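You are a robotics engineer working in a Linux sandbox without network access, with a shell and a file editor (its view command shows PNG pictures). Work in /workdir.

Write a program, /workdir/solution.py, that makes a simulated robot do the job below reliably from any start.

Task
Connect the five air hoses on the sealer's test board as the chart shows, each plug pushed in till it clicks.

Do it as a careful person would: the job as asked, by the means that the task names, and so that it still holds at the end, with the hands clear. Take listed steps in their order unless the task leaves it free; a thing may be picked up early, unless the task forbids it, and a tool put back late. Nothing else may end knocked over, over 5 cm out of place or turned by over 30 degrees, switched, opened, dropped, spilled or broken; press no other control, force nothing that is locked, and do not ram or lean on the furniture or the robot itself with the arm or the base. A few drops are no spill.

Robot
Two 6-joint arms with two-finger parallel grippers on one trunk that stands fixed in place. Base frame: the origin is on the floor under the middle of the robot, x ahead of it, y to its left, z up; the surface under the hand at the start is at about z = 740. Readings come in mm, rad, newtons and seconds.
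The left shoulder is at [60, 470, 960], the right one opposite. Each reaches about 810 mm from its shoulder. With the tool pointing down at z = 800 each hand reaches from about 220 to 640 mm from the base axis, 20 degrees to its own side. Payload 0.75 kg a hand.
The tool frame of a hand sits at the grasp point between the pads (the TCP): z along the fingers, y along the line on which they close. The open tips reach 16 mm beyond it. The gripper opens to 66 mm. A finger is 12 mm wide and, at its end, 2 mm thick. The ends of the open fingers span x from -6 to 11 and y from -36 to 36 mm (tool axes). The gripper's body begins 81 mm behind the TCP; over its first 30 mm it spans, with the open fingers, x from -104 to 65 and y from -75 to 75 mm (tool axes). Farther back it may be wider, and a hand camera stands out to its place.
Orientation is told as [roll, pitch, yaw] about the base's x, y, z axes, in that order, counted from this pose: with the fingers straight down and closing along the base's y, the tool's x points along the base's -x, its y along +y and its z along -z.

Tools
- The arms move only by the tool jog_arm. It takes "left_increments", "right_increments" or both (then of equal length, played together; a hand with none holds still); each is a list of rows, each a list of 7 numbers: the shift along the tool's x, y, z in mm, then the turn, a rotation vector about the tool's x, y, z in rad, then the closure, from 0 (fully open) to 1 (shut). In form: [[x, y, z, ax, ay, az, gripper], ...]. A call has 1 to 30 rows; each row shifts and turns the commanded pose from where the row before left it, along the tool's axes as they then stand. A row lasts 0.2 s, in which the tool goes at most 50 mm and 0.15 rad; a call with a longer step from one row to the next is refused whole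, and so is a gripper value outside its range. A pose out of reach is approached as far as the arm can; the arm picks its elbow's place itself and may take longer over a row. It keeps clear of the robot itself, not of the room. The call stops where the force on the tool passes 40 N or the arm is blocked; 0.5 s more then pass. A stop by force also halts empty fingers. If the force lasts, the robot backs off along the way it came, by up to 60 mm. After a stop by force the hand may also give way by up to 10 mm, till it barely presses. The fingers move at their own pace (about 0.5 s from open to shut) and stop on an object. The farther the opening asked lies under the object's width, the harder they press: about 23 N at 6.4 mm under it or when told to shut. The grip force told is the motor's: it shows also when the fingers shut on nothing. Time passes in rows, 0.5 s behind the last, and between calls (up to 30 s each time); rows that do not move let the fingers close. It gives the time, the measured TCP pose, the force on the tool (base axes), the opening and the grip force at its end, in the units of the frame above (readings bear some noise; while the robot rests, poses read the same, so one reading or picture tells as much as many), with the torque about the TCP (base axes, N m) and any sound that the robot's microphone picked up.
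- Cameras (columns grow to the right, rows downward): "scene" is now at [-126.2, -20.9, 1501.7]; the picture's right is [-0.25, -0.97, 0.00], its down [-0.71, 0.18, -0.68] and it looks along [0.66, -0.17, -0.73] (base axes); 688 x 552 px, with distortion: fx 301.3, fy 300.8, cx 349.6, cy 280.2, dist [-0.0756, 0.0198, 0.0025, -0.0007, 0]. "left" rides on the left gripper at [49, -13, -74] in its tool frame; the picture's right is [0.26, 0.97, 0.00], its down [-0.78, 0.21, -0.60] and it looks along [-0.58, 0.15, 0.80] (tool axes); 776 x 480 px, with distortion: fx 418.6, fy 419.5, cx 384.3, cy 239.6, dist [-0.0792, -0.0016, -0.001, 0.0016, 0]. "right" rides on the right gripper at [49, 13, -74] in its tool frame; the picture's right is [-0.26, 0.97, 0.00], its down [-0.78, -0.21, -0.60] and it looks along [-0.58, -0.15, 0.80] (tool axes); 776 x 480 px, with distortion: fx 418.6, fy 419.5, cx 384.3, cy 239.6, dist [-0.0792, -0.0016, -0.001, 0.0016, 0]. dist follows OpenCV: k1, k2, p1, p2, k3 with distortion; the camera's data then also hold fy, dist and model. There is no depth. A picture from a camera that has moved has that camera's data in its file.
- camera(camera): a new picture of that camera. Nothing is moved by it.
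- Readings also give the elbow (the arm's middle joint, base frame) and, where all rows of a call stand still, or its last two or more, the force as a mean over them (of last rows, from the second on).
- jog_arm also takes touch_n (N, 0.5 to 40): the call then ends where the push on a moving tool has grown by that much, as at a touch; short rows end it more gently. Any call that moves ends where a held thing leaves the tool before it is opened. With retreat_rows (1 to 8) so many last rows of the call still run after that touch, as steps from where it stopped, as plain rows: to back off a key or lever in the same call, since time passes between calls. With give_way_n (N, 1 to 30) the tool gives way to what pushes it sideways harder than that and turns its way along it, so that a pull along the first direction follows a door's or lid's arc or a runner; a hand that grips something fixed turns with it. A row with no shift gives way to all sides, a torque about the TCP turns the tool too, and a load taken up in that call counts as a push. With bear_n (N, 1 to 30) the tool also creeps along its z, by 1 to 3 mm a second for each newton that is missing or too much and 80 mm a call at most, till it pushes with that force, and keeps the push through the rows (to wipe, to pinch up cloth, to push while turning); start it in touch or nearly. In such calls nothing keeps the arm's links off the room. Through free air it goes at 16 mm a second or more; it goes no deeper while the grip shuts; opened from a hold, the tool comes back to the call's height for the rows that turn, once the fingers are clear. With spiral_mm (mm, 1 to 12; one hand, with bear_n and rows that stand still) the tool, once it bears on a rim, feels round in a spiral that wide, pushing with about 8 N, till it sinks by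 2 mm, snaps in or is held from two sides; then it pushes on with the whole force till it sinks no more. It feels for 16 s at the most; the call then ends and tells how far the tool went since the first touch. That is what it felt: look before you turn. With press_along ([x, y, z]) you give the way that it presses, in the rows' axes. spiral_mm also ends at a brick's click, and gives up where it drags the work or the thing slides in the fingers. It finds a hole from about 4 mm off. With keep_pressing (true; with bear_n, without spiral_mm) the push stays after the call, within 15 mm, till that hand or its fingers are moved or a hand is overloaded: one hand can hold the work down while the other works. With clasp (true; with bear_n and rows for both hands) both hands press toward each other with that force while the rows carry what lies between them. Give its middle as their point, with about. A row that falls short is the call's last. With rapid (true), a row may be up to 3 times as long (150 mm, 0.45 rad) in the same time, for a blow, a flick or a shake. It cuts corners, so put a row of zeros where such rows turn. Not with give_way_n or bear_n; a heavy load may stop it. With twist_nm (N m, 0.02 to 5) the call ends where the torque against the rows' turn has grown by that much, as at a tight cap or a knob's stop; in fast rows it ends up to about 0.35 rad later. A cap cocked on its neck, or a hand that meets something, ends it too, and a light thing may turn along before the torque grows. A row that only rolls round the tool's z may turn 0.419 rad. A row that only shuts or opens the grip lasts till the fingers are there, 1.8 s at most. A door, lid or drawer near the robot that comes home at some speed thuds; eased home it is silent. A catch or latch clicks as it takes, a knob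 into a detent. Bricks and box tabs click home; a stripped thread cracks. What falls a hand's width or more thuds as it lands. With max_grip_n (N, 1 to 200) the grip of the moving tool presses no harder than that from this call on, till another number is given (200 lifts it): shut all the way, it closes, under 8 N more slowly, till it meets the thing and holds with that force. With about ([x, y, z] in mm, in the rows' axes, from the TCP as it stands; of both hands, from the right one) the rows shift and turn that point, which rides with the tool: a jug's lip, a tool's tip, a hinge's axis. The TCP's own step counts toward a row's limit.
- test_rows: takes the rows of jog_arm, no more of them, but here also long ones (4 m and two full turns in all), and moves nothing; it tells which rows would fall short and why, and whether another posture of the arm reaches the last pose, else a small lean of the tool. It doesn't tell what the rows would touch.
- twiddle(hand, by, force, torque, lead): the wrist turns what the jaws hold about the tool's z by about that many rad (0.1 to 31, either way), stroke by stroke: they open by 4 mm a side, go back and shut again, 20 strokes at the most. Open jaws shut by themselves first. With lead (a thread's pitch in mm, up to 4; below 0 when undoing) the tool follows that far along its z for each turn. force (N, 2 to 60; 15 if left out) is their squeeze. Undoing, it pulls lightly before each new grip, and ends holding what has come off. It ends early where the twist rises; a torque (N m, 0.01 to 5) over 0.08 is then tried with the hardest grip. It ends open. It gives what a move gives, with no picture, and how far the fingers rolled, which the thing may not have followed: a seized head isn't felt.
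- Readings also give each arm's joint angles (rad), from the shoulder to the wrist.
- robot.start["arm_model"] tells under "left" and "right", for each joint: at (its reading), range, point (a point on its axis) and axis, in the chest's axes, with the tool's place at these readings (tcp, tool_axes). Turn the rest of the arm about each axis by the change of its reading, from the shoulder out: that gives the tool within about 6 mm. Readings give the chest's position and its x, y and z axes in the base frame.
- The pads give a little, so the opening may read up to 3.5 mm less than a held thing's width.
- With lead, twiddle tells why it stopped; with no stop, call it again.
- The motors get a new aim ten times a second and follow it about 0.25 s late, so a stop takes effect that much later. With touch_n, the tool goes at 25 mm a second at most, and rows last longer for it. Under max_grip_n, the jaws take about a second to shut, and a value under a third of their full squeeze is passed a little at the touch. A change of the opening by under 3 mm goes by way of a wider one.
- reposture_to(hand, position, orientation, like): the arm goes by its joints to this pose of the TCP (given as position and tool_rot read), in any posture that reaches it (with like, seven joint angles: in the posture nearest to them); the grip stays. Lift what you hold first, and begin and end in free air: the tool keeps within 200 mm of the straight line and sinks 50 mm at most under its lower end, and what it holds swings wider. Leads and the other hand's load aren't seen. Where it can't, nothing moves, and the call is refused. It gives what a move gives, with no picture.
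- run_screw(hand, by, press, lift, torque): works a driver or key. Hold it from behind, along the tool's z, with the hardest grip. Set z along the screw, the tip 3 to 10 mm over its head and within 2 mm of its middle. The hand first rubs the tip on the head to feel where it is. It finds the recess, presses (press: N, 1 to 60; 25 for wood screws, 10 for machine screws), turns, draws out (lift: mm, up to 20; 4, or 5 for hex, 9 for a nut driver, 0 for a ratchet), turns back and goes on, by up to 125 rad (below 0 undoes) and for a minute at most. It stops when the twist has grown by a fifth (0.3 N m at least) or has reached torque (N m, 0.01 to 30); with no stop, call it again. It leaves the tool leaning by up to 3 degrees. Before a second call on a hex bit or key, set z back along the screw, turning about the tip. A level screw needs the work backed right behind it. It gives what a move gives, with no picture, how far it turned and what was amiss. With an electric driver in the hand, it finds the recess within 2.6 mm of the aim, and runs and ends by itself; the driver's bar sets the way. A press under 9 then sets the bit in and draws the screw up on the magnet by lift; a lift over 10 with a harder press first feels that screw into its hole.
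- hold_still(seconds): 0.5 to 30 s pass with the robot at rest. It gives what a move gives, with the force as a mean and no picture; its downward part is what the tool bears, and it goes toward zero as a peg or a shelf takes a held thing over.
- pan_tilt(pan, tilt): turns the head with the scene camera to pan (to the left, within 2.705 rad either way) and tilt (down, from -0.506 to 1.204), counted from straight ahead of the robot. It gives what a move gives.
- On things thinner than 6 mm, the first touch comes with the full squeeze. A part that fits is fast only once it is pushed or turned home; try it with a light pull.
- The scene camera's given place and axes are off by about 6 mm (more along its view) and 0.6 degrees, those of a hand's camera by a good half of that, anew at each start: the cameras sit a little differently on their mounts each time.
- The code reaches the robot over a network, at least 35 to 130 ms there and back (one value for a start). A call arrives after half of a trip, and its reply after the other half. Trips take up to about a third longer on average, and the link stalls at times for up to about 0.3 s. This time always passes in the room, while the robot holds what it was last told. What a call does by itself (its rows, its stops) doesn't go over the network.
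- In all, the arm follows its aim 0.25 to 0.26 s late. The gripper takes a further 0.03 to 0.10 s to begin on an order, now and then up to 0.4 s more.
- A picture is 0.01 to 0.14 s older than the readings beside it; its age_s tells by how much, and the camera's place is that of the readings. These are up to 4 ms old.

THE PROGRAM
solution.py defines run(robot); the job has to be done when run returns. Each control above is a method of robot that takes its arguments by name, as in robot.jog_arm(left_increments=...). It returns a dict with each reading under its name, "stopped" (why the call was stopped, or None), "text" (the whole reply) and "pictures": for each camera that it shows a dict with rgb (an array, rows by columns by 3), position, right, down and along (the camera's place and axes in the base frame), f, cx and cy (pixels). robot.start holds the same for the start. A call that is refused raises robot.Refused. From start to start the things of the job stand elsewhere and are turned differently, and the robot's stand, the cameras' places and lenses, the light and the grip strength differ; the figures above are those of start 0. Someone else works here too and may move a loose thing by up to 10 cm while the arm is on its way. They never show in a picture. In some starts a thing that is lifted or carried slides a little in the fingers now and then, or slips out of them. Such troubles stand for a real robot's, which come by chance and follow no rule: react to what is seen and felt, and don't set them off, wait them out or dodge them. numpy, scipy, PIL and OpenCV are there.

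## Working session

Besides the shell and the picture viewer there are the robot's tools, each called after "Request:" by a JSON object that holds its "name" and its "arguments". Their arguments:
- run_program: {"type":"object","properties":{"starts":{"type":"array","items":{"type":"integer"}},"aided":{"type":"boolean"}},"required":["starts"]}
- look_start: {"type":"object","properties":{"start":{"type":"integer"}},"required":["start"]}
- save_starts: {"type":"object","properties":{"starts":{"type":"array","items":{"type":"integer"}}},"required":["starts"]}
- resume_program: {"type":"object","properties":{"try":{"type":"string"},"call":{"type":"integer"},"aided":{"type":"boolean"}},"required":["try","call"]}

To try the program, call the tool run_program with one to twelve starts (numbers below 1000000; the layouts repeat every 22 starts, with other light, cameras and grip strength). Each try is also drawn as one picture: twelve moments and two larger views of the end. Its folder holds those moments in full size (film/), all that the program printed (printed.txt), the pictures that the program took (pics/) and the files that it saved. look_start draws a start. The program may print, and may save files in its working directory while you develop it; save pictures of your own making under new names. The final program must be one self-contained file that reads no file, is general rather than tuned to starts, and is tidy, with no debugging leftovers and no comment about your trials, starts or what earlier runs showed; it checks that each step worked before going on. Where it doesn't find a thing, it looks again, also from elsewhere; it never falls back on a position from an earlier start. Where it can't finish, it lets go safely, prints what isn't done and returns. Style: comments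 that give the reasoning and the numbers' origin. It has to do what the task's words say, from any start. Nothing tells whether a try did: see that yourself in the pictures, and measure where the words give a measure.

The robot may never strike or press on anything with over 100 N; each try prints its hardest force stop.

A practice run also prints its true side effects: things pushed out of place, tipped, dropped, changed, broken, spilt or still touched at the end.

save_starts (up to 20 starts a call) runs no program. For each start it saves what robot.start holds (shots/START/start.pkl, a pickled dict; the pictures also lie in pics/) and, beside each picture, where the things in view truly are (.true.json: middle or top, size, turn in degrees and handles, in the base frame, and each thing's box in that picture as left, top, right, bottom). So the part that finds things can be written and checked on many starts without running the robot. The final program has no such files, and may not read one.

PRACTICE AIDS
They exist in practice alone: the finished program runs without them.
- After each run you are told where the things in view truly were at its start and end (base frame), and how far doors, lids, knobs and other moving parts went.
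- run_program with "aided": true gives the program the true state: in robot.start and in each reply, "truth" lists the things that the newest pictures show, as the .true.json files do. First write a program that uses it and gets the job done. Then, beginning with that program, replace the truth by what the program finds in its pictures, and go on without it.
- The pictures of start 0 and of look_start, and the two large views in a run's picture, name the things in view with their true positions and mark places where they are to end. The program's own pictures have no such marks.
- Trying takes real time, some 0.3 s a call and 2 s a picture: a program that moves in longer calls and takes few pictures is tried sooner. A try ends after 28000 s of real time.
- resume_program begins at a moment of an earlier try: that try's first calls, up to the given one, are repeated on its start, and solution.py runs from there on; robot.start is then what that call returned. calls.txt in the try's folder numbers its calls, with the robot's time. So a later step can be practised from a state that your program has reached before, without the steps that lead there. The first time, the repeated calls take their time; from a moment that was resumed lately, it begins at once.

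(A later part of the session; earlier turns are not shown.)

```bash
cd /workdir && ls runs/045_start177356 | head; cat > tmp/check045.py <<'EOF'
import numpy as np
E={
643445:dict(black=[(445,-130,797),(545,-160,803)],blue=[(520,50,803),(445,-50,797)],red=[(445,-90,797),(520,100,803)],yellow=[(521,-360,803),(445,-170,797)],green=[(445,-210,797),(520,-310,803)]),
906302:dict(black=[(595,-60,803),(495,-30,797)],blue=[(570,150,803),(495,50,797)],red=[(569,200,803),(495,10,797)],yellow=[(570,-260,803),(495,-70,797)],green=[(495,-110,797),(570,-210,803)]),
798151:dict(black=[(495,-130,797),(595,-160,803)],blue=[(570,50,803),(495,-50,797)],red=[(495,-90,797),(570,100,803)],yellow=[(570,-360,803),(495,-170,797)],green=[(495,-210,797),(570,-310,803)]),
177356:dict(black=[(595,-110,803),(495,-80,797)],blue=[(570,100,803),(495,0,797)],red=[(570,150,803),(495,-40,797)],yellow=[(570,-310,803),(495,-120,797)],green=[(495,-160,797),(570,-260,803)]),
508875:dict(black=[(545,40,803),(445,70,797)],blue=[(520,250,803),(445,150,797)],red=[(445,110,797),(520,300,803)],yellow=[(520,-160,803),(445,30,797)],green=[(445,-10,797),(520,-110,803)]),
765946:dict(black=[(445,-80,797),(545,-110,803)],blue=[(519,100,803),(445,0,797)],red=[(445,-40,797),(520,150,803)],yellow=[(520,-310,803),(445,-120,797)],green=[(445,-160,797),(520,-260,803)]),
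83507:dict(black=[(495,-80,797),(595,-109,803)],blue=[(570,100,803),(495,0,797)],red=[(570,150,803),(495,-40,797)],yellow=[(571,-310,803),(495,-120,797)],green=[(495,-160,797),(570,-260,803)]),
584800:dict(black=[(445,-30,797),(545,-60,803)],blue=[(520,150,803),(445,50,797)],red=[(520,200,803),(445,10,797)],yellow=[(520,-259,803),(445,-70,797)],green=[(445,-110,797),(520,-210,803)]),
842069:dict(black=[(495,-30,797),(595,-60,803)],blue=[(570,150,803),(495,50,797)],red=[(495,10,797),(570,200,803)],yellow=[(570,-260,803),(495,-70,797)],green=[(570,-210,803),(495,-110,797)]),
875356:dict(black=[(645,-160,803),(545,-130,797)],blue=[(620,50,803),(545,-50,797)],red=[(545,-90,797),(620,100,803)],yellow=[(620,-360,803),(545,-170,797)],green=[(545,-210,797),(620,-310,803)]),
767755:dict(black=[(545,-110,803),(445,-80,797)],blue=[(445,0,797),(520,100,803)],red=[(445,-40,797),(520,150,803)],yellow=[(520,-310,803),(445,-120,797)],green=[(445,-160,797),(520,-260,803)]),
}
W=dict(black=[(0,0),(100,-30)],blue=[(0,80),(75,180)],red=[(0,40),(75,230)],yellow=[(0,-40),(75,-230)],green=[(0,-80),(75,-180)])
for s,e in E.items():
    P=np.array(sorted(e['black'])[0][:2])
    err=max(np.abs(np.array(sorted(e[c]))[:,:2]-P-np.array(W[c])).max() for c in W)
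    z=[tuple(p[2] for p in sorted(e[c])) for c in W]
    print(s,'max xy err',err,'z',set(z))
EOF
python tmp/check045.py; for d in runs/045_*; do echo "$d: $(cat $d/printed.txt | tr '\n' '|')"; done; grep -il "thud\|crack" runs/045_*/calls.txt runs/044_*/calls.txt; head -5 runs/045_start177356/calls.txt
```

```text
calls.txt
film
film.png
pics
printed.txt
solution.py
643445 max xy err 1 z {(797, 803)}
906302 max xy err 1 z {(797, 803)}
798151 max xy err 0 z {(797, 803)}
177356 max xy err 0 z {(797, 803)}
508875 max xy err 0 z {(797, 803)}
765946 max xy err 1 z {(797, 803)}
83507 max xy err 1 z {(797, 803)}
584800 max xy err 1 z {(797, 803)}
842069 max xy err 0 z {(797, 803)}
875356 max xy err 0 z {(797, 803)}
767755 max xy err 0 z {(797, 803)}
runs/045_start177356: All five hoses are connected.|
runs/045_start508875: All five hoses are connected.|
runs/045_start584800: All five hoses are connected.|
runs/045_start643445: All five hoses are connected.|
runs/045_start765946: All five hoses are connected.|
runs/045_start767755: All five hoses are connected.|
runs/045_start798151: All five hoses are connected.|
runs/045_start83507: All five hoses are connected.|
runs/045_start842069: All five hoses are connected.|
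runs/045_start875356: All five hoses are connected.|
runs/045_start906302: All five hoses are connected.|
1 0.1 s camera
2 0.2 s camera
3 3.6 s jog_arm
4 4.4 s reposture_to
5 6.6 s jog_arm
```

View /workdir/runs/045_start177356/film.png

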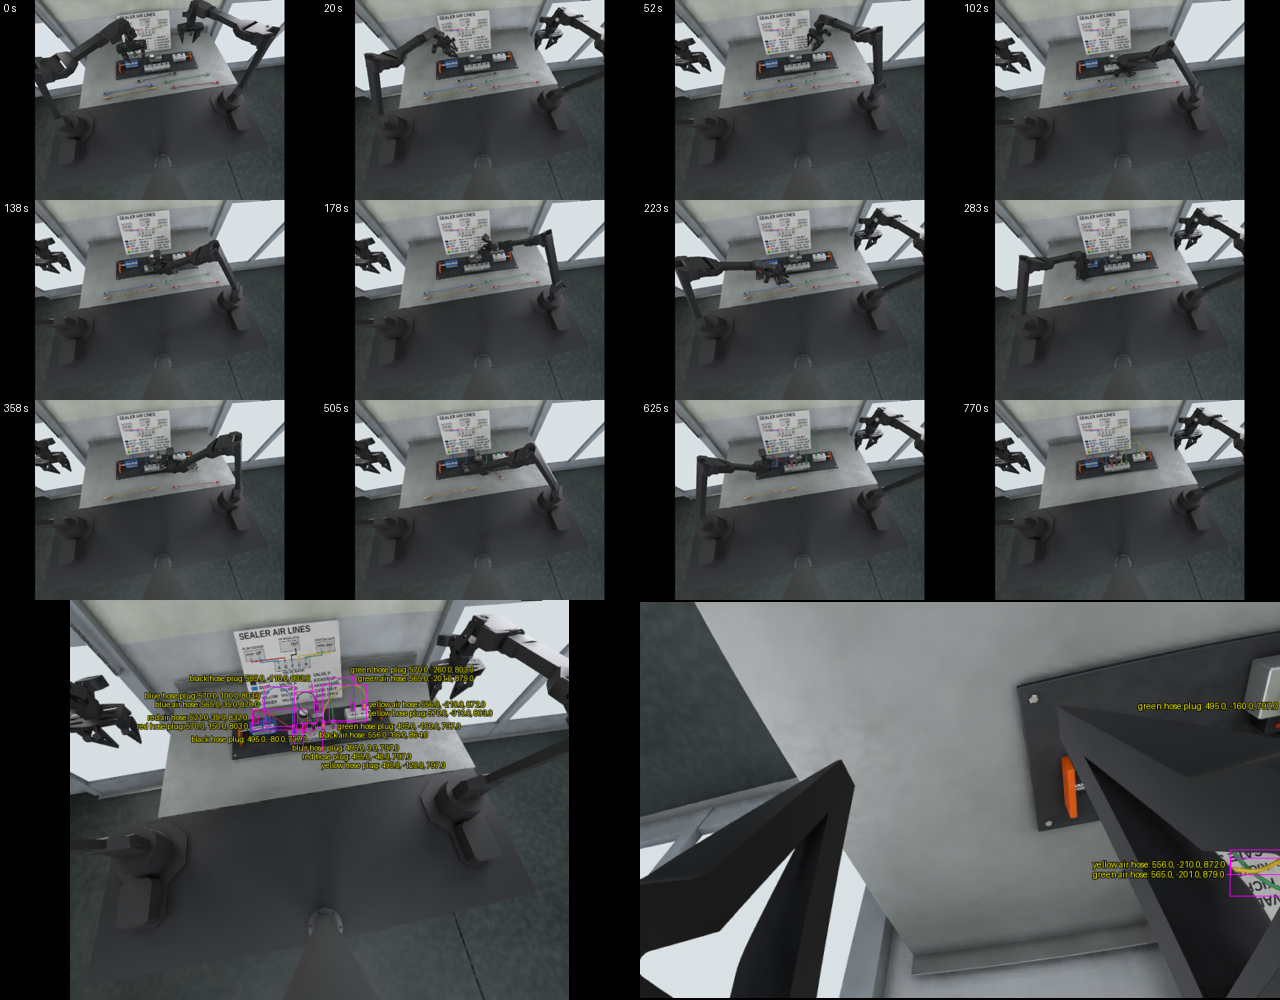

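```bash
cd /workdir && sed -n 1,120p solution.py; echo ......; grep -n -i "open(\|imwrite\|pickle\|truth\|np.save\|np.load\|trial\|earlier run\|start [0-9]\|debug\|TODO" solution.py; python -m py_compile solution.py && echo compiled; md5sum solution.py
```

```text
"""Connects the five air hoses on the sealer's test board as its chart shows.

1. The head camera finds the board.  The arms' readings are off by degrees, so each arm
   then calibrates itself by looking at the board with its hand's camera.
2. For each socket in CHART (the printed chart, copied line by line) a hand's camera finds
   a loose plug of that colour.  It is looked at twice more on the way down, and grasped.
3. The first plug of a hose is lifted high, to draw the hose out from among the others.
   A plug that lies awkwardly is set down and tipped in the fingers, or left for the other arm.
4. The plug's tip and the socket's mouth are measured in one picture.  The plug is pushed in
   with a limited force till it clicks, and tried with a light pull.
5. At the end, and whenever a plug is heard to pop out, all seated plugs are looked at.

A step that does not work raises Mishap; the hand is then emptied and the plug sought anew.
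"""

import itertools
from collections import namedtuple

import cv2
import numpy as np
from scipy.spatial.transform import Rotation

# ---------------------------------------------------------------------------
# Geometry.  Lengths are in mm, angles in rad; a pose is a 4 x 4 matrix.
# ---------------------------------------------------------------------------

EX, EY, EZ = np.eye(3)
DEG = np.pi / 180


def unit(v):
    v = np.asarray(v, float)
    return v / np.maximum(np.linalg.norm(v, axis=-1, keepdims=True), 1e-9)


def norm(v):
    return np.linalg.norm(v, axis=-1)


def rot(vector):
    return cv2.Rodrigues(np.asarray(vector, float))[0]


def rotvec(matrix):
    twice_sine = (matrix - matrix.T)[[2, 0, 1], [1, 2, 0]]
    return unit(twice_sine) * np.arctan2(norm(twice_sine), np.trace(matrix) - 1)


def wrap(angle):
    return (angle + np.pi) % (2 * np.pi) - np.pi


def pose(axes=None, place=(0, 0, 0)):
    out = np.eye(4)
    if axes is not None:
        out[:3, :3] = axes
    out[:3, 3] = place
    return out


def inverse(frame):
    return pose(frame[:3, :3].T, -frame[:3, :3].T @ frame[:3, 3])


def apply(frame, points):
    return np.asarray(points, float) @ frame[:3, :3].T + frame[:3, 3]


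def shifted(frame, by):
    return pose(frame[:3, :3], frame[:3, 3] + by)


def nudge(step):
    """The pose made of a rotation vector and a shift (six numbers)."""
    return pose(rot(step[:3]), step[3:])


def step_between(a, b):
    """The six numbers with which a @ nudge(step) gives b."""
    between = inverse(a) @ b
    return np.r_[rotvec(between[:3, :3]), between[:3, 3]]


def blend(a, b, share):
    return a @ nudge(share * step_between(a, b))


def axes_from(z, x_near):
    """Right-handed axes with this z, and x as near to x_near as may be."""
    z = unit(z)
    y = unit(np.cross(z, x_near))
    return np.column_stack([np.cross(y, z), y, z])


def spread(turn, shift):
    """Covariance of a nudge from its standard deviations."""
    return np.diag(np.r_[np.broadcast_to(turn, 3), np.broadcast_to(shift, 3)] ** 2.0)


# ---------------------------------------------------------------------------
# Fitting a known shape to the edges in a picture.  Glare whites out whole
# faces, so shapes are found by their many edges and not by patches of colour.
# ---------------------------------------------------------------------------

# How the colour (red, green, blue) inside an edge differs from that outside.
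BRIGHTER = np.array([1, 1, 1]) / 3
DARKER = -BRIGHTER
BLUER = np.array([-0.8, -0.2, 1.0])
REDDER = np.array([1.0, -0.5, -0.5])
GREENER = np.array([-0.7, 1.0, -0.3])
YELLOWER = np.array([0.6, 0.4, -1.0])
ANY_CHANGE = np.zeros(3)

# One point on an edge: `round` is the radius of a rounded edge or of a
# cylinder about `at`, `slack` how far the true edge may lie from the model's.
EDGE = np.dtype([("at", float, 3), ("along", float, 3), ("out", float, 3),
                 ("tint", float, 3), ("round", float), ("slack", float)])


def edge_points(at, along, out, tint, rounding=0.0, slack=0.1):
......
compiled
aab1f355392abb10e30df8dc322e5152  solution.py
```

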